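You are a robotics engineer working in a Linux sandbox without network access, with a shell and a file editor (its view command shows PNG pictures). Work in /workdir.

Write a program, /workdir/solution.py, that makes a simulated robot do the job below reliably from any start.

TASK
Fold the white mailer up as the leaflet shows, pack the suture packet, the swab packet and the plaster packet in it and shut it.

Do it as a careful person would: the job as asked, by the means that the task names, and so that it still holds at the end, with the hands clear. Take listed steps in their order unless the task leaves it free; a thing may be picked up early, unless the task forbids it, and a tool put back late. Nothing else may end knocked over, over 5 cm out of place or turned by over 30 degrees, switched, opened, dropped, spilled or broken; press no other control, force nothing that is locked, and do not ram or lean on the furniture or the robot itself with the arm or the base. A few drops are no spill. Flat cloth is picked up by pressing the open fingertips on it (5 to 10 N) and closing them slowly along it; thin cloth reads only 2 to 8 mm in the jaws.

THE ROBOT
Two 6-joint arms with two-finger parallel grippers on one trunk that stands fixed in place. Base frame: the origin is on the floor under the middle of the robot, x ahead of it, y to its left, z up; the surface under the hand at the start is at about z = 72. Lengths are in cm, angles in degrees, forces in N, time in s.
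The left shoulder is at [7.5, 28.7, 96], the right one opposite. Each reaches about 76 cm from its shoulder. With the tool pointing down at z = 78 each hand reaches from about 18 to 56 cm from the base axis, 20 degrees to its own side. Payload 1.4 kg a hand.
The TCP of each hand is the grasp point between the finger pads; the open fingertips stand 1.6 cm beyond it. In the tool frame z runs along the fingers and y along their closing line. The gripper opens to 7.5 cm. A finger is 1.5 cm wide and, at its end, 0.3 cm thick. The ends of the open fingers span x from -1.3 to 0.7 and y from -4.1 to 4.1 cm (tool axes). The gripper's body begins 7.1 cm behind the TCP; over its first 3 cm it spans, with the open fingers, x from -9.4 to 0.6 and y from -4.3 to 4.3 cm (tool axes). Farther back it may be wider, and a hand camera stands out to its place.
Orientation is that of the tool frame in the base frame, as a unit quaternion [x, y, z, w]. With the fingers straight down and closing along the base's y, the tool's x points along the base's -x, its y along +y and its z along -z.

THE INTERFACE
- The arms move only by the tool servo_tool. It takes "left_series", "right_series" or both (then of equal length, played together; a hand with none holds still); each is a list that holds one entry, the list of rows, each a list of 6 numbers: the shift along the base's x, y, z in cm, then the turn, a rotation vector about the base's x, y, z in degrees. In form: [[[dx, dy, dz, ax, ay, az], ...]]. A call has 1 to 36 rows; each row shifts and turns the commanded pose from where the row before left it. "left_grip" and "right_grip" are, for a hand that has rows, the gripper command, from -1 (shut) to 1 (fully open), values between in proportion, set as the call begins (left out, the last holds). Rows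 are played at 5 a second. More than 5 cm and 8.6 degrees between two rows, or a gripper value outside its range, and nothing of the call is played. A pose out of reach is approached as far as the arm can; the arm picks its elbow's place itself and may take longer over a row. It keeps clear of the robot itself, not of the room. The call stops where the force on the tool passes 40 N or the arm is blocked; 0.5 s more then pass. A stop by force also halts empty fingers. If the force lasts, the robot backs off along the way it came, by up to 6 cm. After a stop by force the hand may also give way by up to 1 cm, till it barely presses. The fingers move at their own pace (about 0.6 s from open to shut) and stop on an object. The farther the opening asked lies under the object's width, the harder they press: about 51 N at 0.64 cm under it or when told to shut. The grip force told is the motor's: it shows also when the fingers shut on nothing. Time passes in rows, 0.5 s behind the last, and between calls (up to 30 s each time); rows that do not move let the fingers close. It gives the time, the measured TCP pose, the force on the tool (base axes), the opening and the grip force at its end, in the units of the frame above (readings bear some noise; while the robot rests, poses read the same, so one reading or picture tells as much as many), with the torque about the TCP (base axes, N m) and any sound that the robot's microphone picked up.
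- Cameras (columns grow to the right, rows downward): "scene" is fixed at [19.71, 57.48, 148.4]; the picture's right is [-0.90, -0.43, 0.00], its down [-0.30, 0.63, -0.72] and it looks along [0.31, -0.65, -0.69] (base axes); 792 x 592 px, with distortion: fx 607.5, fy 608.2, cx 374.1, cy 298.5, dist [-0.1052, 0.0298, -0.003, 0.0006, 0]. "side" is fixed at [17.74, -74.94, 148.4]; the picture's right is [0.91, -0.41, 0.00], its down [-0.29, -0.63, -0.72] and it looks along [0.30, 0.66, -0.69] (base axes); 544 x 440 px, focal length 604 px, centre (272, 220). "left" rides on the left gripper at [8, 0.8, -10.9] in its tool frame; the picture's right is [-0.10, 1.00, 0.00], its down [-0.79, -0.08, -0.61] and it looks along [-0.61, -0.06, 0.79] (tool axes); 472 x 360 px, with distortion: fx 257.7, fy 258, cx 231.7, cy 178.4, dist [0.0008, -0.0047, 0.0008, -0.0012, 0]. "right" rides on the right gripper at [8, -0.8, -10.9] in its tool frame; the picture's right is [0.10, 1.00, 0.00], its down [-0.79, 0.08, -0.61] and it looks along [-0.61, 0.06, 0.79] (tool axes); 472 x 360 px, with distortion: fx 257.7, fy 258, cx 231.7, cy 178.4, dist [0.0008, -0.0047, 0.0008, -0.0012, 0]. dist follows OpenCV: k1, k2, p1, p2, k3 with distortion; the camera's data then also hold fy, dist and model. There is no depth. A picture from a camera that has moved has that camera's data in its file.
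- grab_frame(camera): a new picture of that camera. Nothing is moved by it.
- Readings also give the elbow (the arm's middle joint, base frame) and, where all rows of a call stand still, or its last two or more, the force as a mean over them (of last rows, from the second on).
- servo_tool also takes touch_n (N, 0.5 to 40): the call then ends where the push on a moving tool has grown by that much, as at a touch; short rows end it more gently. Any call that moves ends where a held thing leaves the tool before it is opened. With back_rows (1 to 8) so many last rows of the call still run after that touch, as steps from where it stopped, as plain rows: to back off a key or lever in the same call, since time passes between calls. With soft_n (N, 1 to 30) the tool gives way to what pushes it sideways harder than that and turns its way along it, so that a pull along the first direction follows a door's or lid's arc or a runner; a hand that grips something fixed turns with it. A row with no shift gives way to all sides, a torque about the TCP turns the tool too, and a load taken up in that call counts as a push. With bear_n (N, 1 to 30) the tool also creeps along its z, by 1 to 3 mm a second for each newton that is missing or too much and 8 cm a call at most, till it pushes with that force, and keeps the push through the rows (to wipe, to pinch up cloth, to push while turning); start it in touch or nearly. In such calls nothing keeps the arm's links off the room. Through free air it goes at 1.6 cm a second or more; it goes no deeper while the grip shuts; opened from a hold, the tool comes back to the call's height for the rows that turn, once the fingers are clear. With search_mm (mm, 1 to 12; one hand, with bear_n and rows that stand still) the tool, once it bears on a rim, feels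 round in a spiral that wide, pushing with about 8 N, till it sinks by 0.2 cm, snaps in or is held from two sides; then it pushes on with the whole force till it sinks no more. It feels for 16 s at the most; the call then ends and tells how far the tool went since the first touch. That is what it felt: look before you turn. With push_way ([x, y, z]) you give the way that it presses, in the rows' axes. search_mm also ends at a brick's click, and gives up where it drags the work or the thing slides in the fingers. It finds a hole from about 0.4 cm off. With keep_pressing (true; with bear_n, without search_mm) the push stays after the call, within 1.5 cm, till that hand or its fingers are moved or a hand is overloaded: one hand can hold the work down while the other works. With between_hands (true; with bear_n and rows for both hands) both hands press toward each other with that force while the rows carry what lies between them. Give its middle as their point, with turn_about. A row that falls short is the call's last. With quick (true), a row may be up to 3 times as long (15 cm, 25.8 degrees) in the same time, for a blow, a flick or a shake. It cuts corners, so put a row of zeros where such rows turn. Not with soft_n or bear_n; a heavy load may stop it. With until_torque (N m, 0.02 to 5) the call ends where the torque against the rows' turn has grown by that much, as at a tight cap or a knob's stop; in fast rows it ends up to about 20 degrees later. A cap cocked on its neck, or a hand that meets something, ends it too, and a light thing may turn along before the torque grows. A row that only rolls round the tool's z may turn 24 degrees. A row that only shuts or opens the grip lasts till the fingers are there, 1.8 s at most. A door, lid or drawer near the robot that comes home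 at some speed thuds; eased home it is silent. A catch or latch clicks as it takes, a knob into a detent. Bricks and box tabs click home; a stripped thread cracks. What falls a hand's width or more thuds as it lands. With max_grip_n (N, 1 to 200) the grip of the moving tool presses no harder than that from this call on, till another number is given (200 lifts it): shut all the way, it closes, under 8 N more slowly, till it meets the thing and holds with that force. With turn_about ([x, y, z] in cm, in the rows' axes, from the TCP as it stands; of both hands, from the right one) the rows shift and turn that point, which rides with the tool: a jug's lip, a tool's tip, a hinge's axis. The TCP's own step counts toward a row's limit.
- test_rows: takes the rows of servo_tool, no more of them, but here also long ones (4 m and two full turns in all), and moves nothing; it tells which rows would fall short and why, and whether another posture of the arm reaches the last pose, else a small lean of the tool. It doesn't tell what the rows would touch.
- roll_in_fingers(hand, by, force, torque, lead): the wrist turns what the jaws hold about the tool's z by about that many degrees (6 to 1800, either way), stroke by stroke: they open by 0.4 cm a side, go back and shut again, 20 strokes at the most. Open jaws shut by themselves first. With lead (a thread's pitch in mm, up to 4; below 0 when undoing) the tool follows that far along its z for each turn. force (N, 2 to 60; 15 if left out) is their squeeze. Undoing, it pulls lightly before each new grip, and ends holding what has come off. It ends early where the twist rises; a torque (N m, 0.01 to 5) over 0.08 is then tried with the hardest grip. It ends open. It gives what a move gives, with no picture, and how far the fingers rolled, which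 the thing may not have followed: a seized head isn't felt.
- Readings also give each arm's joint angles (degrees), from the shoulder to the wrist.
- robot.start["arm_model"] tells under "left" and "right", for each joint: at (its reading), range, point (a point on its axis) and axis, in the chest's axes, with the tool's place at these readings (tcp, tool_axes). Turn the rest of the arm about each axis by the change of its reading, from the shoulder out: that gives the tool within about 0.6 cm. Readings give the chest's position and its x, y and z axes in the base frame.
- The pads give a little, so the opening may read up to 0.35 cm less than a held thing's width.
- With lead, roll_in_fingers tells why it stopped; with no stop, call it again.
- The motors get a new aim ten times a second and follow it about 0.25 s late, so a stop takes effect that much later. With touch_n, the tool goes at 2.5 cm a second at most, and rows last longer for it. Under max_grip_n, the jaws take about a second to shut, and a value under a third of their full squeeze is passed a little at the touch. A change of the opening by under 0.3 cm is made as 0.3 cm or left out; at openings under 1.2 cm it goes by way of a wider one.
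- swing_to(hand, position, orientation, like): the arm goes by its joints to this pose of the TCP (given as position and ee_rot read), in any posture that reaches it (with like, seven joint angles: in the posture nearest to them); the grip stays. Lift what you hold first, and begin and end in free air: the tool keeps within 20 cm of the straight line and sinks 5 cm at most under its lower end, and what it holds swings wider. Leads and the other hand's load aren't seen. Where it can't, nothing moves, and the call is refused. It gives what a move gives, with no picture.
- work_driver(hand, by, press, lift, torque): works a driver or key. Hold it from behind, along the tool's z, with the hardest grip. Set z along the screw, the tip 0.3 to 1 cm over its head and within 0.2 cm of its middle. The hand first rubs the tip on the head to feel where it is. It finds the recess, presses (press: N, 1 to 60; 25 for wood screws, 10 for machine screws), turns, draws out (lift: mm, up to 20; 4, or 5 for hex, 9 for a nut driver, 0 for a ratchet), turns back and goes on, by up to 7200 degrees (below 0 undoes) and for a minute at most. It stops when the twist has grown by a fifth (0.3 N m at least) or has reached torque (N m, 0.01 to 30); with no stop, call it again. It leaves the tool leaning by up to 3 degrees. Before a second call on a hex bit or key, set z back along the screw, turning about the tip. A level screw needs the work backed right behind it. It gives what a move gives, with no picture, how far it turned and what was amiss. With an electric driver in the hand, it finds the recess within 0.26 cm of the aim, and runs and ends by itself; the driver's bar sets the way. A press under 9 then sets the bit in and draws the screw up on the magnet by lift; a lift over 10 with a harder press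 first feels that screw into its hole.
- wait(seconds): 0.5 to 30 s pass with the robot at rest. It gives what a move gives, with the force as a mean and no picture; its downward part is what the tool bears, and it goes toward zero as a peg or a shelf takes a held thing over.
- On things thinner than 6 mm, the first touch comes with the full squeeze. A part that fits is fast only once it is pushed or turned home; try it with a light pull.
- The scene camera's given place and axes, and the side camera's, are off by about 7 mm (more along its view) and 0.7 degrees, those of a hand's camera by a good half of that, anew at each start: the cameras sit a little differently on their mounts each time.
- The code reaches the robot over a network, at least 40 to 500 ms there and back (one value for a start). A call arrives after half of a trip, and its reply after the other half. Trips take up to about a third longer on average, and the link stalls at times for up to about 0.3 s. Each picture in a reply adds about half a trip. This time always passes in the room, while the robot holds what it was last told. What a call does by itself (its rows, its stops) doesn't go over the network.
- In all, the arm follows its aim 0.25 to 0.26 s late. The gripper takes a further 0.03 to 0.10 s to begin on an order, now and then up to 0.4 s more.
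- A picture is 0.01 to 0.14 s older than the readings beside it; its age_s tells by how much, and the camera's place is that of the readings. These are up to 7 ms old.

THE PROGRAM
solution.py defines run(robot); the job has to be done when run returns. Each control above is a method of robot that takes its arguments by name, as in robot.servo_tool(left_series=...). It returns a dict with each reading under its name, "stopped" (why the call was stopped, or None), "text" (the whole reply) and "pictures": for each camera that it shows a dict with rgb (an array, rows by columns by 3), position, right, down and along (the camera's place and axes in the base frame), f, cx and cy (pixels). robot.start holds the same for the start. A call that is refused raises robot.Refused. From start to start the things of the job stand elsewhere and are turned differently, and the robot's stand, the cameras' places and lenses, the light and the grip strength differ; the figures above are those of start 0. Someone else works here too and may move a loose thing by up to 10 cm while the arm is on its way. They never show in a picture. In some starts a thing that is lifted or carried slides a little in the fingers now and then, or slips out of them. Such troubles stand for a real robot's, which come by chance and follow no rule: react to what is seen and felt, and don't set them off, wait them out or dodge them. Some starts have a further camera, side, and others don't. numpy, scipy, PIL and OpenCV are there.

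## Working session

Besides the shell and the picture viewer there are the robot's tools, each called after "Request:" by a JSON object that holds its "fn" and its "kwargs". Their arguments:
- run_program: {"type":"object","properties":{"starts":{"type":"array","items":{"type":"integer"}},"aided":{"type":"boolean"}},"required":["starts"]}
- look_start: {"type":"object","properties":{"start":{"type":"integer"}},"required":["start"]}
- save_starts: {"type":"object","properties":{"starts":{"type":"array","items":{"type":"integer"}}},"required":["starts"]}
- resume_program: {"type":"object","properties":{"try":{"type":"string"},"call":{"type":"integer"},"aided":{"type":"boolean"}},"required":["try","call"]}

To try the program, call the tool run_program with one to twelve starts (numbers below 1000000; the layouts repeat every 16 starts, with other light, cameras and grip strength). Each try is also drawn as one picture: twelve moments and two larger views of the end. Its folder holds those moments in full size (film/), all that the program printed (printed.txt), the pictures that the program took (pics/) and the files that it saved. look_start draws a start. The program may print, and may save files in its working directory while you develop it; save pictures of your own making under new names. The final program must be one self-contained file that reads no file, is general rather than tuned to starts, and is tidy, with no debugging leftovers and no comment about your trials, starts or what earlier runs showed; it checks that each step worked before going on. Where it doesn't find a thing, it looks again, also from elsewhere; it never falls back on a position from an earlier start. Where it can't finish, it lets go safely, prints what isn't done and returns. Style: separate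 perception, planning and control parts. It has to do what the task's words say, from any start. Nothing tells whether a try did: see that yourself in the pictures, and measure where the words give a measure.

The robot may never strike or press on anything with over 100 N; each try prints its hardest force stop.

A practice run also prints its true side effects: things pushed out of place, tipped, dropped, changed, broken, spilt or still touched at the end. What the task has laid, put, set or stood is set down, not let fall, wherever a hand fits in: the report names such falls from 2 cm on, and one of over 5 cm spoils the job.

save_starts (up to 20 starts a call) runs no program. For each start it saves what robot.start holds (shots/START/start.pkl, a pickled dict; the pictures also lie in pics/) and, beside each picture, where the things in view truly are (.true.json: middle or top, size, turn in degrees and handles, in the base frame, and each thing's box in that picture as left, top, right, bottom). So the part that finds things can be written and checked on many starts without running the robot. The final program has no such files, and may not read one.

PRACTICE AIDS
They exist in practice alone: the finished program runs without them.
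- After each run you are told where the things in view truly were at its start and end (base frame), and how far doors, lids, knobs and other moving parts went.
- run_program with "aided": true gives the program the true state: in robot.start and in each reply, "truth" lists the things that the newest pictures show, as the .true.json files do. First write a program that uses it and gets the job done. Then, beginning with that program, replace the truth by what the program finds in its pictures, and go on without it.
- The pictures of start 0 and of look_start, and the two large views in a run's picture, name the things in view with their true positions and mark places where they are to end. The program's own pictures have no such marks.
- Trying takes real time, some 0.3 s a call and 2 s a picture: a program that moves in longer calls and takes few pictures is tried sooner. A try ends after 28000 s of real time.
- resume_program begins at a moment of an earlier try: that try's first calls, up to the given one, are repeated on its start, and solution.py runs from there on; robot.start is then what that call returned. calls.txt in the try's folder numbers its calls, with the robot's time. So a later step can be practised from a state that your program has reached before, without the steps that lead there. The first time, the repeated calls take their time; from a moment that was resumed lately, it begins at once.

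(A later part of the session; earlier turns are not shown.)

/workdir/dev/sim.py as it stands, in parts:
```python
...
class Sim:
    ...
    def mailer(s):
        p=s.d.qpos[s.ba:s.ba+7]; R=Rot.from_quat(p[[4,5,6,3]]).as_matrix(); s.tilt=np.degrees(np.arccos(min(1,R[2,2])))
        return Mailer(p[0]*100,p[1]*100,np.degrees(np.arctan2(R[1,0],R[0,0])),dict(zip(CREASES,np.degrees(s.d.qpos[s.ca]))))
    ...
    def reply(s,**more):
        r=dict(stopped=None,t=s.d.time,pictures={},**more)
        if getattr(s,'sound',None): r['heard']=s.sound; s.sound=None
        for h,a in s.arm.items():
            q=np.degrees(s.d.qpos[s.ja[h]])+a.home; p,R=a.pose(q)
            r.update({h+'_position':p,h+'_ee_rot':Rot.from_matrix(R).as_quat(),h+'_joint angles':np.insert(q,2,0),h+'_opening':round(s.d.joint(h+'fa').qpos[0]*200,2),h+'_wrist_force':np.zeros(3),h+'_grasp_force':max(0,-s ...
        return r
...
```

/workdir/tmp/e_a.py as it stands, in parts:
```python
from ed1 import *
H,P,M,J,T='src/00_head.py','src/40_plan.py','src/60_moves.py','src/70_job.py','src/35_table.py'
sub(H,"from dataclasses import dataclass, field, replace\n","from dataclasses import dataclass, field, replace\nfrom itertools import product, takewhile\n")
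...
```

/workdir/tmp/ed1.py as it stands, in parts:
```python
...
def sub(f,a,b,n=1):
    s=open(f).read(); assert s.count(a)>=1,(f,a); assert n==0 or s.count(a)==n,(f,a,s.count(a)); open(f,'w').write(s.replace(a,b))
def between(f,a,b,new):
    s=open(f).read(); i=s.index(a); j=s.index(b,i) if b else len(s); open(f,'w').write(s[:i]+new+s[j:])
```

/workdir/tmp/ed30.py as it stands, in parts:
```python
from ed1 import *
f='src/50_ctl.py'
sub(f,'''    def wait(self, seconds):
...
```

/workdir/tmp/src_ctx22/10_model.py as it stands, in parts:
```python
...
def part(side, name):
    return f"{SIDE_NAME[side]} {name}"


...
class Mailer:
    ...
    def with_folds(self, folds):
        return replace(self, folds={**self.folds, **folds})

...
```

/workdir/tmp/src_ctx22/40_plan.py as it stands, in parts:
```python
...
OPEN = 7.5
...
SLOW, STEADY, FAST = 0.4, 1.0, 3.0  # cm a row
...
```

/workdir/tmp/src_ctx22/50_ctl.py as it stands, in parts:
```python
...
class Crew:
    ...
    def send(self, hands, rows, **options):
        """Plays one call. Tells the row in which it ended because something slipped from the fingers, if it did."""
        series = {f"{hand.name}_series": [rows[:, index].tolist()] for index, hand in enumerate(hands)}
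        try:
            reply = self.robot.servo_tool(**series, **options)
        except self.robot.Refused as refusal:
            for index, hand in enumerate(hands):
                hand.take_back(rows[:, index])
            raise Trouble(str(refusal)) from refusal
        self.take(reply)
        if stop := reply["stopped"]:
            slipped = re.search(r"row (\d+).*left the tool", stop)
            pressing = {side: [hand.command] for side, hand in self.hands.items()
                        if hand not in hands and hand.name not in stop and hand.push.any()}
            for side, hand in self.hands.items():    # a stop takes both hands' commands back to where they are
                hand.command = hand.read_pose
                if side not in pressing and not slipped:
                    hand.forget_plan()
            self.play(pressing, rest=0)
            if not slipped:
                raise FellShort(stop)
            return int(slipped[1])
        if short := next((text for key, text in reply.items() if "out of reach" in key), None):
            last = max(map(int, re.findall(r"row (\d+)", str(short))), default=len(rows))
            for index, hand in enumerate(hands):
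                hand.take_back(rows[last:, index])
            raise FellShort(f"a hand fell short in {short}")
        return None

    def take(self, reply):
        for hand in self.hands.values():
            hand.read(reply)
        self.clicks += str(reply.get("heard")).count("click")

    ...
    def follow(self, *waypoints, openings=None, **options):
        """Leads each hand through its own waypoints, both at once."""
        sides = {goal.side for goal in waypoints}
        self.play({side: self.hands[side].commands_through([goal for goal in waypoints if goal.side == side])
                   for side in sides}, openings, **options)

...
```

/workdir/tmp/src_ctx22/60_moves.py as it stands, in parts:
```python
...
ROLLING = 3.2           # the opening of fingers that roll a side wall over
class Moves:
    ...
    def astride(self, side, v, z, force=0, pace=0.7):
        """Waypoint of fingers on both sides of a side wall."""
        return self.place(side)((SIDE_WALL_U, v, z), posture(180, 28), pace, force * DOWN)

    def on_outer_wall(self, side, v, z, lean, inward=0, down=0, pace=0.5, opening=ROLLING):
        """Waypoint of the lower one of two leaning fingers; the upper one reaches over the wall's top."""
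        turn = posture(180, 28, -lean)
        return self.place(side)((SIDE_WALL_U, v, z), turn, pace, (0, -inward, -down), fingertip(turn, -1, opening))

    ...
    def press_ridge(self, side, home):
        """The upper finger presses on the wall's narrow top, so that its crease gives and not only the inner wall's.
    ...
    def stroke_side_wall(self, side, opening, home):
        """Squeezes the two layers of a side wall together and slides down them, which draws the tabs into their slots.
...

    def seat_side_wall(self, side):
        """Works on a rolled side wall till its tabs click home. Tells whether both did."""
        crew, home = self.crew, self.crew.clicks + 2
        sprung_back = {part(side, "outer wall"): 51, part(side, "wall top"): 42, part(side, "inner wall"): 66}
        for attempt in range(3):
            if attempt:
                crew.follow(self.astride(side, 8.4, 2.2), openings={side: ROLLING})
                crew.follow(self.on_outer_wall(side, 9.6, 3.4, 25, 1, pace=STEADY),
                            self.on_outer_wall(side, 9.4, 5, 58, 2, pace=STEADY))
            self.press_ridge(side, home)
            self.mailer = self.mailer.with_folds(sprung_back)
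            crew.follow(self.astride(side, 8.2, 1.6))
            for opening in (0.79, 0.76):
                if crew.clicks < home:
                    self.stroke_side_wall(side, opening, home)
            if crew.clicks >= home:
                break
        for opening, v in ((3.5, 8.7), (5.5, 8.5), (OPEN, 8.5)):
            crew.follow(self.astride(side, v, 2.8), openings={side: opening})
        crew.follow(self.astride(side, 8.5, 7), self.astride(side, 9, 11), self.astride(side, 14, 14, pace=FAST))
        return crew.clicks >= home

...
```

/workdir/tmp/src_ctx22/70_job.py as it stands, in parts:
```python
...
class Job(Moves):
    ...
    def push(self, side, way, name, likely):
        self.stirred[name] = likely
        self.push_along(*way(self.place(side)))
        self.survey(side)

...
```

```bash
cd /workdir && cat runs/05[5-7]_start*/log.txt runs/06[02]_start*/log.txt | grep -o "stopped:stopped.*" | sed -E 's/row [0-9]+/row N/; s/ (stops so far|heard|the commanded).*//; s/[0-9.]+/#/g' | cut -c1-170 | sort | uniq -c | sort -rn | head -20; echo; cat runs/05[7]_start*/log.txt runs/06[02]_start*/log.txt | grep "stopped:stopped" | sed -E 's/^[0-9]+ t[0-9]+ ([^ ]+).*row [0-9]+ (\([a-z ]+\))?:? ?(.{0,22}).*/\1 \2 \3/' | sort | uniq -c | sort -rn | head -30
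```

```text
     75 stopped:stopped in row N (right hand): the held thing left the tool;
     75 stopped:stopped in row N (left hand): the held thing left the tool;
     13 stopped:stopped in row N (right hand): the force on the tool passed its limit at # N (the readings are from after the stop);
     12 stopped:stopped in row N (left hand): the arm was blocked;
      6 stopped:stopped in row N (right hand): the arm was blocked (hand on something outside);
      5 stopped:stopped in row N (right hand): the arm was blocked;
      2 stopped:stopped in row N (left hand): the force on the tool passed its limit at # N (the readings are from after the stop);
      2 stopped:stopped in row N (left hand): the arm was blocked (hand on something outside);

     27 follow<stroke_side_wall (left hand) the held thing left th
     20 follow<stroke_side_wall (right hand) the held thing left th
      9 follow<press_ridge (right hand) the held thing left th
      7 follow<press_ridge (left hand) the held thing left th
      7 follow<pinch_fold (right hand) the held thing left th
      5 follow<pinch_fold (left hand) the held thing left th
      4 swing<rake (left hand) the arm was blocked; t
      4 follow<press_ridge (left hand) the arm was blocked; t
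      4 follow<lower_lid (left hand) the held thing left th
      3 follow<press_ridge (right hand) the arm was blocked (h
      3 follow<let_go_of_side_wall (right hand) the held thing left th
      3 follow<back_off (left hand) the arm was blocked; t
      2 follow<stroke_side_wall (right hand) the force on the tool 
      2 follow<press_ridge (right hand) the force on the tool 
      2 follow<press_ridge (right hand) the arm was blocked; t
      2 follow<pinch_fold (right hand) the force on the tool 
      2 follow<pinch_fold (right hand) the arm was blocked; t
      2 follow<pack (right hand) the held thing left th
      1 grip<stroke_side_wall (right hand) the force on the tool 
      1 follow<rake (left hand) the force on the tool 
      1 follow<press_ridge (left hand) the arm was blocked (h
      1 follow<pinch_fold (right hand) the arm was blocked (h
      1 follow<pinch_fold (left hand) the force on the tool 
      1 follow<approach (right hand) the held thing left th
```

```bash
cd /workdir && cat > tmp/ed2.py <<'EOF'
from ed1 import *
f='src/50_ctl.py'
between(f,'        self.take(reply)\n        if stop :=','            for side, hand in self.hands.items():    # a stop','''        pressed_at = {side: hand.read_pose[0] for side, hand in self.hands.items()
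                      if hand not in hands and hand.push.any()}
        self.take(reply)
        if stop := reply["stopped"]:
            slipped = re.search(r"row (\\d+).*left the tool", stop)
            pressing = {side: [self.hands[side].command] for side, point in pressed_at.items()
                        if np.linalg.norm(self.hands[side].read_pose[0] - point) < 2}
''')
f='src/60_moves.py'
between(f,'    def seat_side_wall(','        for opening, v in ((3.5','''    def seat_side_wall(self, side):
        """Works on a rolled side wall till its tabs click home. Tells whether both did."""
        crew, home = self.crew, self.crew.clicks + 2
        sprung_back = {part(side, "outer wall"): 51, part(side, "wall top"): 42, part(side, "inner wall"): 66}
        for attempt in range(3):
            with suppress(FellShort):       # card that snaps through may jolt a hand to a stop
                if attempt:
                    crew.follow(self.astride(side, 8.4, 2.2), openings={side: ROLLING})
                    crew.follow(self.on_outer_wall(side, 9.6, 3.4, 25, 1, pace=STEADY),
                                self.on_outer_wall(side, 9.4, 5, 58, 2, pace=STEADY))
                self.press_ridge(side, home)
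                self.mailer = self.mailer.with_folds(sprung_back)
                crew.follow(self.astride(side, 8.2, 1.6))
                for opening in (0.79, 0.76):
                    if crew.clicks < home:
                        self.stroke_side_wall(side, opening, home)
            if crew.clicks >= home:
                break
''')
sub(f,'''        for opening, v in ((3.5, 8.7), (5.5, 8.5), (OPEN, 8.5)):
            crew.follow(self.astride(side, v, 2.8), openings={side: opening})
''','''        for opening, v in ((3.5, 8.7), (5.5, 8.5), (OPEN, 8.5)):
            with suppress(FellShort):
                crew.follow(self.astride(side, v, 2.8), openings={side: opening})
''')
EOF
PYTHONPATH=tmp python3 tmp/ed2.py; sed -n '/def send/,/def take(/p' src/50_ctl.py; grep -h -B3 -A8 "force on the tool" runs/060_start12[34]/log.txt | sed 's/follow<//; s/_side_wall//g; s/stopped:stopped in//; s/passed its.*//' | cut -c1-140 | head -50
```

```text
    def send(self, hands, rows, **options):
        """Plays one call. Tells the row in which it ended because something slipped from the fingers, if it did."""
        series = {f"{hand.name}_series": [rows[:, index].tolist()] for index, hand in enumerate(hands)}
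        try:
            reply = self.robot.servo_tool(**series, **options)
        except self.robot.Refused as refusal:
            for index, hand in enumerate(hands):
                hand.take_back(rows[:, index])
            raise Trouble(str(refusal)) from refusal
        pressed_at = {side: hand.read_pose[0] for side, hand in self.hands.items()
                      if hand not in hands and hand.push.any()}
        self.take(reply)
        if stop := reply["stopped"]:
            slipped = re.search(r"row (\d+).*left the tool", stop)
            pressing = {side: [self.hands[side].command] for side, point in pressed_at.items()
                        if np.linalg.norm(self.hands[side].read_pose[0] - point) < 2}
            for side, hand in self.hands.items():    # a stop takes both hands' commands back to where they are
                hand.command = hand.read_pose
                if side not in pressing and not slipped:
                    hand.forget_plan()
            self.play(pressing, rest=0)
            if not slipped:
                raise FellShort(stop)
            return int(slipped[1])
        if short := next((text for key, text in reply.items() if "out of reach" in key), None):
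            last = max(map(int, re.findall(r"row (\d+)", str(short))), default=len(rows))
            for index, hand in enumerate(hands):
                hand.take_back(rows[last:, index])
            raise FellShort(f"a hand fell short in {short}")
        return None

    def take(self, reply):
327 t846 press_ridge box 42.1 -1.8 -0 |  | l [-1.3  9.4  3.6] F[ 2 -3 -8] op2.3 g5 stops so far:1
328 t848 press_ridge box 42.1 -1.8 -0 |  | l [-2.2  9.5  2.3] F[-1  0  1] op3.2 g1 stops so far:1
329 t851 seat box 42.1 -1.8 -0 | Lin=58 | l [-1.6  7.8  1.6] F[ 2 -3 -3] op3.2 stops so far:1
330 t852 stroke box 42.2 -2.0 -0 | Ltop=70 Lin=108 | l [-1.8  8.8  1.6] F[ 1 -2 -1] op2.0  row 2 (right hand): the force on the tool 
331 t854 back_off box 42.2 -2.0 -0 |  | l [-1.8  8.7  1.7] F[ 3 -2 -1] op4.5 stops so far:2, the hardest at 40 N
332 t855 back_off box 42.2 -2.0 1 |  | l [-3.5  8.3  5. ] F[-2  2  2] op4.5 stops so far:2, the hardest at 40 N
333 t857 back_off box 42.2 -2.0 1 |  | l [-3.4  8.4 14. ] F[1 1 2] op4.5 stops so far:2, the hardest at 40 N
334 t861 swing<stand_by box 42.2 -2.0 1 |  | l [-3.3 20.8 17.8] F[1 1 2] op7.5 stops so far:2, the hardest at 40 N
335 t864 unpin box 42.1 -2.0 1 |  | r [-1.3  3.4 12.4] F[ 1 -1  3] op0.0 stops so far:2, the hardest at 40 N
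336 t867 swing<stand_by box 42.1 -2.0 1 |  | r [-0.8 23.3 20.5] F[1 0 2] op7.5 stops so far:2, the hardest at 40 N
336 TROUBLE stopped in row 2 (right hand): the force on the tool 
337 t868 swing<stand_by box 42.1 -2.0 1 |  | r [-0.5 22.9 20.6] F[3 1 2] op7.5 stops so far:2, the hardest at 40 N
338 t870 swing<stand_by box 42.1 -2.0 1 |  | l [-3.  20.7 18. ] F[-4  1 -2] op7.5 stops so far:2, the hardest at 40 N
339 t0 look<survey box 42.1 -2.0 1 | 
340 t0 look<survey box 42.1 -2.0 1 | 
340 SEEN 2v 1.3s 0.82/629 d -0.04 -0.07 -0.0  
340 MARK locking a side wall
341 t875 swing<pin box 42.1 -2.0 1 |  | r [-1.3  3.  12.6] F[ 0 -1 -2] op0.0 stops so far:2, the hardest at 40 N
342 t878 approach box 42.1 -2.0 1 |  | r [-1.5  3.5  1.6] F[ 0  0 -1] op0.0 stops so far:2, the hardest at 40 N
--
353 t858 stroke box 41.6 0.6 -4 | Ltop=80 Lin=88 | l [-1.1  8.7  2.1] F[0 0 0] op2.0  row 2 (left hand): the held thing left the tool; the c
354 t859 stroke box 41.6 0.6 -4 | Ltop=77 Lin=92 | r [-1.6  3.4  0.5] F[  2  -2 -18] op0.0
355 t860 stroke box 41.6 0.6 -4 |  | l [-1.1  8.7  2.1] F[-1  0  0] op1.9 g4
356 t861 stroke box 41.6 0.5 -4 | Ltop=69 Lin=108 | l [-1.2  9.   2. ] F[0 0 0] op1.2 g5  row 2 (right hand): the force on the tool 
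357 t862 back_off box 41.6 0.5 -4 |  | l [-1.1  9.1  2.1] F[0 0 0] op3.7 stops so far:1, the hardest at 40 N
358 t864 back_off box 41.6 0.5 -4 |  | l [-3.   9.   5.5] F[-3  1  2] op3.7 stops so far:1, the hardest at 40 N
359 t866 back_off box 41.6 0.5 -4 |  | l [-2.9  8.9 14.1] F[0 0 3] op3.7 stops so far:1, the hardest at 40 N
360 t869 swing<stand_by box 41.6 0.5 -4 |  | l [-3.4 20.9 18. ] F[4 1 1] op7.5 stops so far:1, the hardest at 40 N
361 t872 unpin box 41.6 0.5 -4 |  | r [-1.6  3.4 12.5] F[1 0 2] op0.0 stops so far:1, the hardest at 40 N
362 t875 swing<stand_by box 41.6 0.5 -4 |  | r [-0.9 23.1 20.5] F[0 1 2] op7.5 stops so far:1, the hardest at 40 N
362 TROUBLE stopped in row 2 (right hand): the force on the tool 
363 t876 swing<stand_by box 41.6 0.5 -4 |  | r [-0.6 22.9 20.4] F[ 3 -1  2] op7.5 stops so far:1, the hardest at 40 N
364 t877 swing<stand_by box 41.6 0.5 -4 |  | l [-3.4 21.  18. ] F[4 1 1] op7.5 stops so far:1, the hardest at 40 N
365 t0 look<survey box 41.6 0.5 -4 | 
366 t0 look<survey box 41.6 0.5 -4 | 
366 SEEN 2v 1.2s 0.83/624 d -0.17 -0.05 0.2 Lin176+4  
366 MARK locking a side wall
367 t882 swing<pin box 41.6 0.5 -4 |  | r [-1.4  3.3 12.4] F[ 0  0 -2] op0.0 stops so far:1, the hardest at 40 N
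368 t885 approach box 41.6 0.5 -4 |  | r [-1.3  3.6  1.9] F[-1  0 -2] op0.0 stops so far:1, the hardest at 40 N
```

```bash
cd /workdir; ls; wc -l src/*
```

```text
build.py
dev
pics
runs
shots
solution.py
src
start0
tmp
tools_mosaic.py
    76 src/00_head.py
   134 src/10_model.py
   163 src/20_arm.py
   267 src/30_see.py
   151 src/33_track.py
   129 src/35_table.py
   387 src/40_plan.py
   198 src/50_ctl.py
   469 src/60_moves.py
   388 src/70_job.py
  2362 total
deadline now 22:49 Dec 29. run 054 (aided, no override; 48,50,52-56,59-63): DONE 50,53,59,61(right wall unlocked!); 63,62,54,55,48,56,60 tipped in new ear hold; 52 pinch
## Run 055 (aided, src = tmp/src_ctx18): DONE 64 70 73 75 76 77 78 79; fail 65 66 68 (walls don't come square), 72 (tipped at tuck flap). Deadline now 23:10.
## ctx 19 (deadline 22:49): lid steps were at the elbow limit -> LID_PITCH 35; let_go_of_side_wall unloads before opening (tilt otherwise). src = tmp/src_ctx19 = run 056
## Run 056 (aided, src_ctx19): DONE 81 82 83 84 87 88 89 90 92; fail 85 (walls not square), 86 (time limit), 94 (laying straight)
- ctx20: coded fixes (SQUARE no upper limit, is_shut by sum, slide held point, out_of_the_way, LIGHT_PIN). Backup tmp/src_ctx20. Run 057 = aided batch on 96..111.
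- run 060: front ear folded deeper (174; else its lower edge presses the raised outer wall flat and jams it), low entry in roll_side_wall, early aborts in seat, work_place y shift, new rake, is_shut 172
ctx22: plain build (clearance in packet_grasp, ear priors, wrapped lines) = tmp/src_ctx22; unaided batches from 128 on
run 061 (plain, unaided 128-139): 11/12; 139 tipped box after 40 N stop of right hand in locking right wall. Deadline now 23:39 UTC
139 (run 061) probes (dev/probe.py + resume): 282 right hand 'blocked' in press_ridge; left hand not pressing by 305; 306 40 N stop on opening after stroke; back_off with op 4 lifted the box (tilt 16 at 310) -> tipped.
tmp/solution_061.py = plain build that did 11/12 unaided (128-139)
```

```bash
cd /workdir; diff -r tmp/src_ctx22 src; cat src/20_arm*
```

```text
diff -r tmp/src_ctx22/50_ctl.py src/50_ctl.py
113a114,115
>         pressed_at = {side: hand.read_pose[0] for side, hand in self.hands.items()
>                       if hand not in hands and hand.push.any()}
117,118c119,120
<             pressing = {side: [hand.command] for side, hand in self.hands.items()
<                         if hand not in hands and hand.name not in stop and hand.push.any()}
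---
>             pressing = {side: [self.hands[side].command] for side, point in pressed_at.items()
>                         if np.linalg.norm(self.hands[side].read_pose[0] - point) < 2}
diff -r tmp/src_ctx22/60_moves.py src/60_moves.py
257,266c257,267
<             if attempt:
<                 crew.follow(self.astride(side, 8.4, 2.2), openings={side: ROLLING})
<                 crew.follow(self.on_outer_wall(side, 9.6, 3.4, 25, 1, pace=STEADY),
<                             self.on_outer_wall(side, 9.4, 5, 58, 2, pace=STEADY))
<             self.press_ridge(side, home)
<             self.mailer = self.mailer.with_folds(sprung_back)
<             crew.follow(self.astride(side, 8.2, 1.6))
<             for opening in (0.79, 0.76):
<                 if crew.clicks < home:
<                     self.stroke_side_wall(side, opening, home)
---
>             with suppress(FellShort):       # card that snaps through may jolt a hand to a stop
>                 if attempt:
>                     crew.follow(self.astride(side, 8.4, 2.2), openings={side: ROLLING})
>                     crew.follow(self.on_outer_wall(side, 9.6, 3.4, 25, 1, pace=STEADY),
>                                 self.on_outer_wall(side, 9.4, 5, 58, 2, pace=STEADY))
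>                 self.press_ridge(side, home)
>                 self.mailer = self.mailer.with_folds(sprung_back)
>                 crew.follow(self.astride(side, 8.2, 1.6))
>                 for opening in (0.79, 0.76):
>                     if crew.clicks < home:
>                         self.stroke_side_wall(side, opening, home)
270c271,272
<             crew.follow(self.astride(side, v, 2.8), openings={side: opening})
---
>             with suppress(FellShort):
>                 crew.follow(self.astride(side, v, 2.8), openings={side: opening})
# ======================================================================================
# The arms: kinematics, and how the true pose differs from the one that is read
# ======================================================================================

JOINTS = [0, 1, 3, 4, 5, 6]                                     # of the seven that are listed
STIFFNESS = np.array([75, 80, 72, 13, 11, 9.0])                 # N m per rad
FRICTION_LAG = np.array([0.35, 1.16, 0.85, 0.77, 0.68, 0.7])    # reading behind the command
BACKLASH = np.array([0.17, 0.08, 0.03, 0.04, 0.11, 0.09])       # link behind the reading
SAG = np.array([0, 0.02, 0, 0.3, 1.3, 0.4])                     # reading off the command, deg per N m
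FLEX = np.array([0, 0.04, -0.03, 0.5, 1.15, 0])                 # link off the reading, deg per N m
COMPLIANCE = np.degrees(1 / STIFFNESS) + FLEX                   # link off the command, deg per N m of a push
# Spread of what calibration finds: joint zeros, camera mount (shift, turn), arm foot (shift, turn).
CALIBRATION_SPREAD = np.repeat([0.8, 2.5, 0.3, 0.35, 1.2, 0.8], 3)
# Sections of a finger, from its end up: z, least and greatest x, and thickness, in the tool frame.
FINGER = ((1.6, -0.85, 0.25, 0.24), (0, -2.2, 0.3, 0.6), (-2.7, -4.5, 0.45, 1.5), (-5.2, -9.2, 0.6, 2.35),
          (-7.1, -9.4, 0.6, 2.35))
HAND_CORNERS = np.array([(x, y, z) for x, y, z in ((9, 1.5, -10), (9.5, 1.5, -13), (-9.4, 6, -6), (0.6, 6, -6))
                         for y in (-y, y)])
# Least and greatest corners of boxes round the hand's camera, the gripper's body and the wrist.
HAND_BOXES = np.array([[(0, -2.2, -14), (-9.4, -6, -12), (-7.5, -3, -26)],
                       [(10.5, 2.2, -10), (0.6, 6, -5), (-1.5, 3, -12)]])
BEAM_CORNER = 16, 87    # x and z of its upper front edge


def hand_shapes(opening):
    """Convex pieces of the fingers and the gripper's body, in the tool frame."""
    pieces = [[(x, way * (opening / 2 + y), z) for z, *xs, thickness in pair for x in xs for y in (0, thickness)]
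              for way in (1, -1) for pair in zip(FINGER, FINGER[1:])]
    return np.array([*pieces, [(x, y, z) for x in (-9.4, 0.6) for y in (-4.3, 4.3) for z in (-7.1, -10)]])


class Arm:
    def __init__(self, start, side):
        model = start["arm_model"][SIDE_NAME[side]]
        chest, axes = np.array(start["chest position"]), np.array(start["chest axes"])
        self.home = np.array(model["at"])[JOINTS]
        self.limits = np.array(model["range"], float)[JOINTS].T
        self.limits[0, 2] = 20      # the elbow stays short of where the arm is stretched
        self.points = np.array(model["point"])[JOINTS] @ axes + chest
        self.axes = unit(np.array(model["axis"])[JOINTS] @ axes)
        self.tcp = np.array(model["tcp"]) @ axes + chest
        self.tool = Rotation.from_matrix((np.array(model["tool_axes"]) @ axes).T).as_matrix()
        self.errors = np.zeros(len(CALIBRATION_SPREAD))

    def chain(self, q):
        """TCP, tool axes, and a point and the direction of each joint's axis."""
        turn, shift, points, axes = np.eye(3), np.zeros(3), [], []
        for point, axis, angle in zip(self.points, self.axes, q - self.home):
            points.append(turn @ point + shift)
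            axes.append(turn @ axis)
            turn = turn @ rotation(axis * angle)
            shift = points[-1] - turn @ point
        return turn @ self.tcp + shift, turn @ self.tool, np.array(points), np.array(axes)

    def pose(self, q):
        return self.chain(q)[:2]

    def solve(self, point, turn, q, at, limits):
        """Joint angles near q that bring the hand's point `at` to a pose; None if it is out of reach.

        Where a joint is at the end of its range, the hand may lean a little off the wanted turn.
        """
        low, high = limits + [[2], [-2]]
        for lever in (15, 1.5):
            for _ in range(25):
                tcp, tool, points, axes = self.chain(q)
                reached, twist = tcp + tool @ at, rotvec_of(turn @ tool.T)
                error = np.r_[point - reached, lever * np.radians(twist)]
                if np.linalg.norm(error) < 0.01:
                    return q
                jacobian = np.vstack([np.cross(axes, reached - points).T, lever * axes.T])
                for _ in range(2):
                    step = np.degrees(jacobian.T @ np.linalg.solve(jacobian @ jacobian.T + 0.3 * np.eye(6), error))
                    jacobian[:, (q <= low) & (step < 0) | (q >= high) & (step > 0)] = 0
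                q = np.clip(q + step * min(1, 25 / (np.abs(step).max() + 1e-9)), low, high)
                if np.abs(step).max() < 0.003:
                    break
        return q if np.linalg.norm(point - reached) < 0.2 and np.linalg.norm(twist) < 12 else None

    def torques(self, q, point, force):
        """What each joint bears when a force acts on the hand at a point."""
        _, _, points, axes = self.chain(q)
        return np.cross(axes, point - points) @ force / 100

    def weight_torques(self, q):
        tcp, tool, points, axes = self.chain(q)
        masses = ((1, 1.0, (points[1] + points[2]) / 2), (2, 1.1, (points[2] + points[3]) / 2),
                  (3, 0.5, 0.8 * points[3] + 0.2 * tcp), (5, 0.8, tcp + tool @ [-3, 0, -12]))
        return sum(np.cross(axes, middle - points)[:, 2] * (np.arange(6) <= link) * -0.0981 * mass
                   for link, mass, middle in masses)

    def joint_errors(self, q, moving):
        return self.errors[:6] + FLEX * self.weight_torques(q) - BACKLASH * moving

    def true_pose(self, q, moving):
        """Where the TCP truly is at these readings; `moving` tells each joint's last direction."""
        tcp, tool = self.pose(q + self.joint_errors(q, moving))
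        foot, tilt = self.points[0], rotation(self.errors[15:])
        return foot + self.errors[12:15] + tilt @ (tcp - foot), tilt @ tool

    def readings_for(self, point, turn, q, at):
        """Readings near q at which the hand's point `at` truly has this pose, backlash aside."""
        foot, tilt = self.points[0], rotation(self.errors[15:])
        errors = self.joint_errors(q, 0)
        found = self.solve(foot + tilt.T @ (point - foot - self.errors[12:15]), tilt.T @ turn, q + errors, at,
                           self.limits + errors)
        return None if found is None else found - errors

    def shortfall(self, goal, spare=1.2):
        """By how much the hand has to lean off a waypoint to get there with some reach to spare; inf if it can't."""
        point = goal.point + spare * unit(goal.point - self.points[1])
        q = self.solve(point, goal.turn, self.home, goal.at, self.limits + [[4], [-4]])
        return np.inf if q is None or self.near_trunk(q) else np.linalg.norm(rotvec_of(goal.turn @ self.pose(q)[1].T))

    def has_room_to_press(self, goal):
        """A hard push takes the command well beyond the hand, both outward and toward the trunk."""
        nearer = replace(goal, point=goal.point - [2.5, 0, 0])
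        return self.shortfall(goal, 3.5) < self.shortfall(goal) + 1 and np.isfinite(self.shortfall(nearer))

    def reaches(self, *waypoints, slack=1):
        return all(self.shortfall(goal) < slack for goal in waypoints)

    def near_trunk(self, q):
        """How far the hand is too near to the beam that carries the arms."""
        tcp, tool = self.pose(q)
        x, _, z = (tcp + HAND_CORNERS @ tool.T).T
        return max(np.minimum(BEAM_CORNER[0] - x, BEAM_CORNER[1] - z).max() + 3, 0)

    def clear_of_trunk(self, q):
        tcp, tool = self.pose(q)
        found = self.solve(tcp + [self.near_trunk(q), 0, 0], tool, q, np.zeros(3), self.limits)
        return q if found is None else found

    def true_camera(self, view):
        """Place and axes (rows) of the hand's camera when it took this view."""
        tcp, tool = view.read_pose
        true_tcp, true_tool = self.true_pose(view.joints, view.moving)
        offset = tool.T @ (view.read_position - tcp) + self.errors[6:9]
        return true_tcp + true_tool @ offset, view.read_axes @ tool @ (true_tool @ rotation(self.errors[9:12])).T

    def calibrate(self, sightings):
        """Fits the arm's errors to (view, found camera place, found axes, covariance) of several views."""
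        for _ in range(4):
            normal, right = np.diag(CALIBRATION_SPREAD ** -2), -self.errors / CALIBRATION_SPREAD ** 2
            misfits = []
            for view, position, axes, covariance in sightings:
                expected, expected_axes = self.true_camera(view)
                misfit = np.r_[position - expected, rotvec_of(axes.T @ expected_axes)]
                _, tool, points, joint_axes = self.chain(view.joints)
                by_joints = np.vstack([np.radians(np.cross(joint_axes, expected - points).T), joint_axes.T])
                by_foot = np.eye(6)
                by_foot[:3, 3:] = -np.radians(cross_matrix(expected - points[0]))
                jacobian = np.hstack([by_joints, np.kron(np.eye(2), tool), by_foot])
                weight = np.linalg.inv(covariance + 0.1 ** 2 * by_joints @ by_joints.T + 0.03 ** 2 * np.eye(6))
                misfits.append(np.sqrt(misfit @ weight @ misfit / 6))
                if self.errors.any():
                    weight = weight / (1 + (misfits[-1] / 3) ** 2)
                normal += jacobian.T @ weight @ jacobian
                right += jacobian.T @ weight @ misfit
            self.errors = self.errors + np.linalg.solve(normal, right)
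        return np.array(misfits)
```

```bash
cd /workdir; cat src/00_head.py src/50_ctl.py
```

```text
"""Folds the white mailer up, packs the three packets in it and shuts it.

Lengths are in cm, angles in degrees, forces in N. The mailer's own frame has its origin on the
table under the middle of its floor, u toward the lid, v to the left of that and z up.
"""
import re
from contextlib import contextmanager, suppress
from dataclasses import dataclass, field, replace
from functools import partial
from itertools import cycle, product, takewhile

import cv2
import numpy as np
from scipy.ndimage import map_coordinates
from scipy.spatial.transform import Rotation

TABLE_Z = 72.0
SIDES = LEFT, RIGHT = 1, -1
SIDE_NAME = {LEFT: "left", RIGHT: "right"}


class Trouble(Exception):
    """A step did not go as planned."""


class FellShort(Trouble):
    """An arm could not follow its command all the way."""


class GiveUp(Exception):
    """A step has failed too often."""


# ======================================================================================
# Geometry
# ======================================================================================

def unit(vector):
    vector = np.asarray(vector, float)
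    return vector / np.linalg.norm(vector, axis=-1, keepdims=True)


def cross_matrix(a):
    return np.array([[0, -a[2], a[1]], [a[2], 0, -a[0]], [-a[1], a[0], 0]])


def rotation(rotvec):
    """Matrix of a rotation vector in degrees."""
    return cv2.Rodrigues(np.radians(np.asarray(rotvec, float)))[0]


def rotvec_of(matrix):
    return np.degrees(Rotation.from_matrix(matrix).as_rotvec())


def about_z(angle):
    return rotation([0, 0, angle])


def cosd(angle):
    return np.cos(np.radians(angle))


def sind(angle):
    return np.sin(np.radians(angle))


def wrapped(angle, period=360):
    return (angle + period / 2) % period - period / 2


def steps(first, last, most):
    """Evenly spaced values from first to last, no more than `most` apart."""
    return np.linspace(first, last, int(np.ceil(abs(last - first) / most)) + 1)


# ======================================================================================
# Control
# ======================================================================================

class Hand:
    """Turns waypoints into poses to command, feeding friction, sag and the wanted push forward."""

    def __init__(self, start, side):
        self.side, self.name = side, SIDE_NAME[side]
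        self.arm = Arm(start, side)
        self.read(start)
        self.forget_plan()
        self.command = self.read_pose

    def read(self, reply):
        self.joints = np.array(reply[f"{self.name}_joint angles"])[JOINTS]
        self.read_pose = (np.array(reply[f"{self.name}_position"]),
                          Rotation.from_quat(reply[f"{self.name}_ee_rot"]).as_matrix())
        self.opening = reply[f"{self.name}_opening"]
        self.squeeze = reply[f"{self.name}_grasp_force"]

    def forget_plan(self):
        """Starts afresh from the readings."""
        self.planned, self.moving, self.push, self.load = self.joints, np.zeros(6), np.zeros(3), np.zeros(6)

    def pose(self):
        return self.arm.true_pose(self.joints - FLEX * self.load, self.moving)

    def point(self, at=TIP):
        tcp, turn = self.pose()
        return tcp + turn @ at

    def eased(self, goal, most):
        """The waypoint with no more push than keeps the command so near. One farther off passes for a blocked arm."""
        q = self.joints_for(goal.point, goal.turn, goal.at, self.planned, self.arm.home)
        give = COMPLIANCE * self.arm.torques(q, goal.point, goal.push)
        distance = np.linalg.norm(self.arm.pose(q + give)[0] - self.arm.pose(q)[0])
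        return replace(goal, push=goal.push * most / max(distance, most))

    def command_for(self, q, at=TIP, push=np.zeros(3)):
        self.moving = np.clip(self.moving + 4 * (q - self.planned) / FRICTION_LAG, -1, 1)
        self.planned, self.push = q, push
        tcp, tool = self.arm.pose(q)
        self.load = self.arm.torques(q, tcp + tool @ at, push)
        aim = q + (FRICTION_LAG + BACKLASH) * self.moving - SAG * self.arm.weight_torques(q) + COMPLIANCE * self.load
        return self.arm.pose(np.clip(aim, self.arm.limits[0] + 0.5, self.arm.limits[1] - 0.5))

    def joints_for(self, point, turn, at, *seeds):
        for near in seeds or [self.planned]:
            q = self.arm.readings_for(point, turn, near, at)
            if q is not None:
                return q
        self.forget_plan()
        raise Trouble(f"the {self.name} hand can't reach {np.round(point)}")

    def commands_through(self, waypoints):
        commands = []
        for goal in waypoints:
            tcp, turn = self.arm.true_pose(self.planned, 0)
            point, push = tcp + turn @ goal.at, self.push
            twist = rotvec_of(goal.turn @ turn.T)
            count = int(max(np.linalg.norm(goal.point - point) / goal.pace,
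                            np.linalg.norm(twist) / min(7.5, 4 * goal.pace),
                            np.linalg.norm(goal.push - push) / 6)) + 1
            for share in np.arange(1, count + 1) / count:
                q = self.joints_for(point + share * (goal.point - point), rotation(twist * share) @ turn, goal.at)
                commands.append(self.command_for(q, goal.at, push + share * (goal.push - push)))
        return commands

    def commands_by_joints(self, goal):
        """The way to a waypoint along a straight line in the joints' angles."""
        first, last = self.planned, self.joints_for(goal.point, goal.turn, goal.at, self.planned, self.arm.home)
        count = int((np.abs(last - first) / [4, 4, 5, 6, 6, 8]).max()) + 1
        way = [self.arm.clear_of_trunk(first + share * (last - first)) for share in np.arange(1, count) / count]
        return [self.command_for(q) for q in [*way, last]]

    def step_to(self, command):
        step = np.r_[command[0] - self.command[0], rotvec_of(command[1] @ self.command[1].T)]
        self.command = command
        return step

    def take_back(self, steps_not_played):
        for step in steps_not_played[::-1]:
            self.command = self.command[0] - step[:3], rotation(-step[3:]) @ self.command[1]
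        self.forget_plan()

    def trim(self, gain=0.6):
        """In free air: makes up for the distance between the planned pose and the one read."""
        wanted, wanted_turn = self.arm.pose(self.planned + BACKLASH * self.moving)
        position, turn = self.arm.pose(self.joints)
        self.command = (self.command[0] + gain * (position - wanted),
                        rotation(gain * rotvec_of(turn @ wanted_turn.T)) @ self.command[1])


class Crew:
    """The two hands and the cameras."""

    def __init__(self, robot):
        self.robot = robot
        self.hands = {side: Hand(robot.start, side) for side in (LEFT, RIGHT)}
        self.fixed_cameras = [name for name in ("scene", "side") if name in robot.start["pictures"]]
        self.fixed_poses = {}       # of these cameras, as measured
        self.clicks = 0

    def send(self, hands, rows, **options):
        """Plays one call. Tells the row in which it ended because something slipped from the fingers, if it did."""
        series = {f"{hand.name}_series": [rows[:, index].tolist()] for index, hand in enumerate(hands)}
        try:
            reply = self.robot.servo_tool(**series, **options)
        except self.robot.Refused as refusal:
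            for index, hand in enumerate(hands):
                hand.take_back(rows[:, index])
            raise Trouble(str(refusal)) from refusal
        pressed_at = {side: hand.read_pose[0] for side, hand in self.hands.items()
                      if hand not in hands and hand.push.any()}
        self.take(reply)
        if stop := reply["stopped"]:
            slipped = re.search(r"row (\d+).*left the tool", stop)
            pressing = {side: [self.hands[side].command] for side, point in pressed_at.items()
                        if np.linalg.norm(self.hands[side].read_pose[0] - point) < 2}
            for side, hand in self.hands.items():    # a stop takes both hands' commands back to where they are
                hand.command = hand.read_pose
                if side not in pressing and not slipped:
                    hand.forget_plan()
            self.play(pressing, rest=0)
            if not slipped:
                raise FellShort(stop)
            return int(slipped[1])
        if short := next((text for key, text in reply.items() if "out of reach" in key), None):
            last = max(map(int, re.findall(r"row (\d+)", str(short))), default=len(rows))
            for index, hand in enumerate(hands):
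                hand.take_back(rows[last:, index])
            raise FellShort(f"a hand fell short in {short}")
        return None

    def take(self, reply):
        for hand in self.hands.values():
            hand.read(reply)
        self.clicks += str(reply.get("heard")).count("click")

    def play(self, commands, openings=None, rest=1, **options):
        """Plays commands ({side: poses}) together, with the grippers set to `openings` ({side: cm})."""
        openings = openings or {}
        hands = [self.hands[side] for side in {*commands, *openings}]
        own = [commands.get(hand.side) or [hand.command] for hand in hands]
        count = max(map(len, own), default=0) + rest
        queue = [[poses[min(index, len(poses) - 1)] for poses in own] for index in range(count)]
        for side, opening in openings.items():
            options[f"{SIDE_NAME[side]}_grip"] = float(np.clip(2 * opening / OPEN - 1, -1, 1))
        while queue:
            rows, taken = [], []
            while queue and len(rows) < 30:
                step = np.array([hand.step_to(pose) for hand, pose in zip(hands, queue[0])])
                parts = int((np.linalg.norm(step.reshape(-1, 2, 3), axis=2) / [4.9, 8.5]).max()) + 1
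                rows += [step / parts] * parts
                taken += [None] * (parts - 1) + [queue.pop(0)]
            if slipped_in := self.send(hands, np.array(rows), **options):
                queue[:0] = filter(None, taken[slipped_in - 1:])

    def follow(self, *waypoints, openings=None, **options):
        """Leads each hand through its own waypoints, both at once."""
        sides = {goal.side for goal in waypoints}
        self.play({side: self.hands[side].commands_through([goal for goal in waypoints if goal.side == side])
                   for side in sides}, openings, **options)

    def approach(self, *waypoints, **options):
        """Follows waypoints through free air and trims what is left over at the last."""
        self.follow(*waypoints, **options)
        for side in {goal.side for goal in waypoints}:
            self.hands[side].trim()

    def swing(self, *waypoints, openings=None):
        """Takes each hand through its waypoints by the joints, in free air."""
        commands = {}
        for goal in waypoints:
            commands.setdefault(goal.side, []).extend(self.hands[goal.side].commands_by_joints(goal))
        self.play(commands, openings, rest=2)
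        for side in commands:
            self.hands[side].trim(0.4)

    def grip(self, side, opening, force=200, rest=4):
        self.play({}, {side: opening}, rest=rest, max_grip_n=force)
        return self.hands[side].opening

    def look(self, camera):
        """A view from a fixed camera (by name) or from a hand's (by side)."""
        name = SIDE_NAME.get(camera, camera)
        view = View(self.robot.grab_frame(camera=name)["pictures"][name])
        if camera in self.hands:
            hand = self.hands[camera]
            view.read_pose, view.joints, view.moving = hand.read_pose, hand.joints, hand.moving
            view.hide(hand_shapes(hand.opening) @ hand.read_pose[1].T + hand.read_pose[0])
            view.position, view.axes = hand.arm.true_camera(view)
        elif camera in self.fixed_poses:
            view.position, view.axes = self.fixed_poses[camera]
        return view
```

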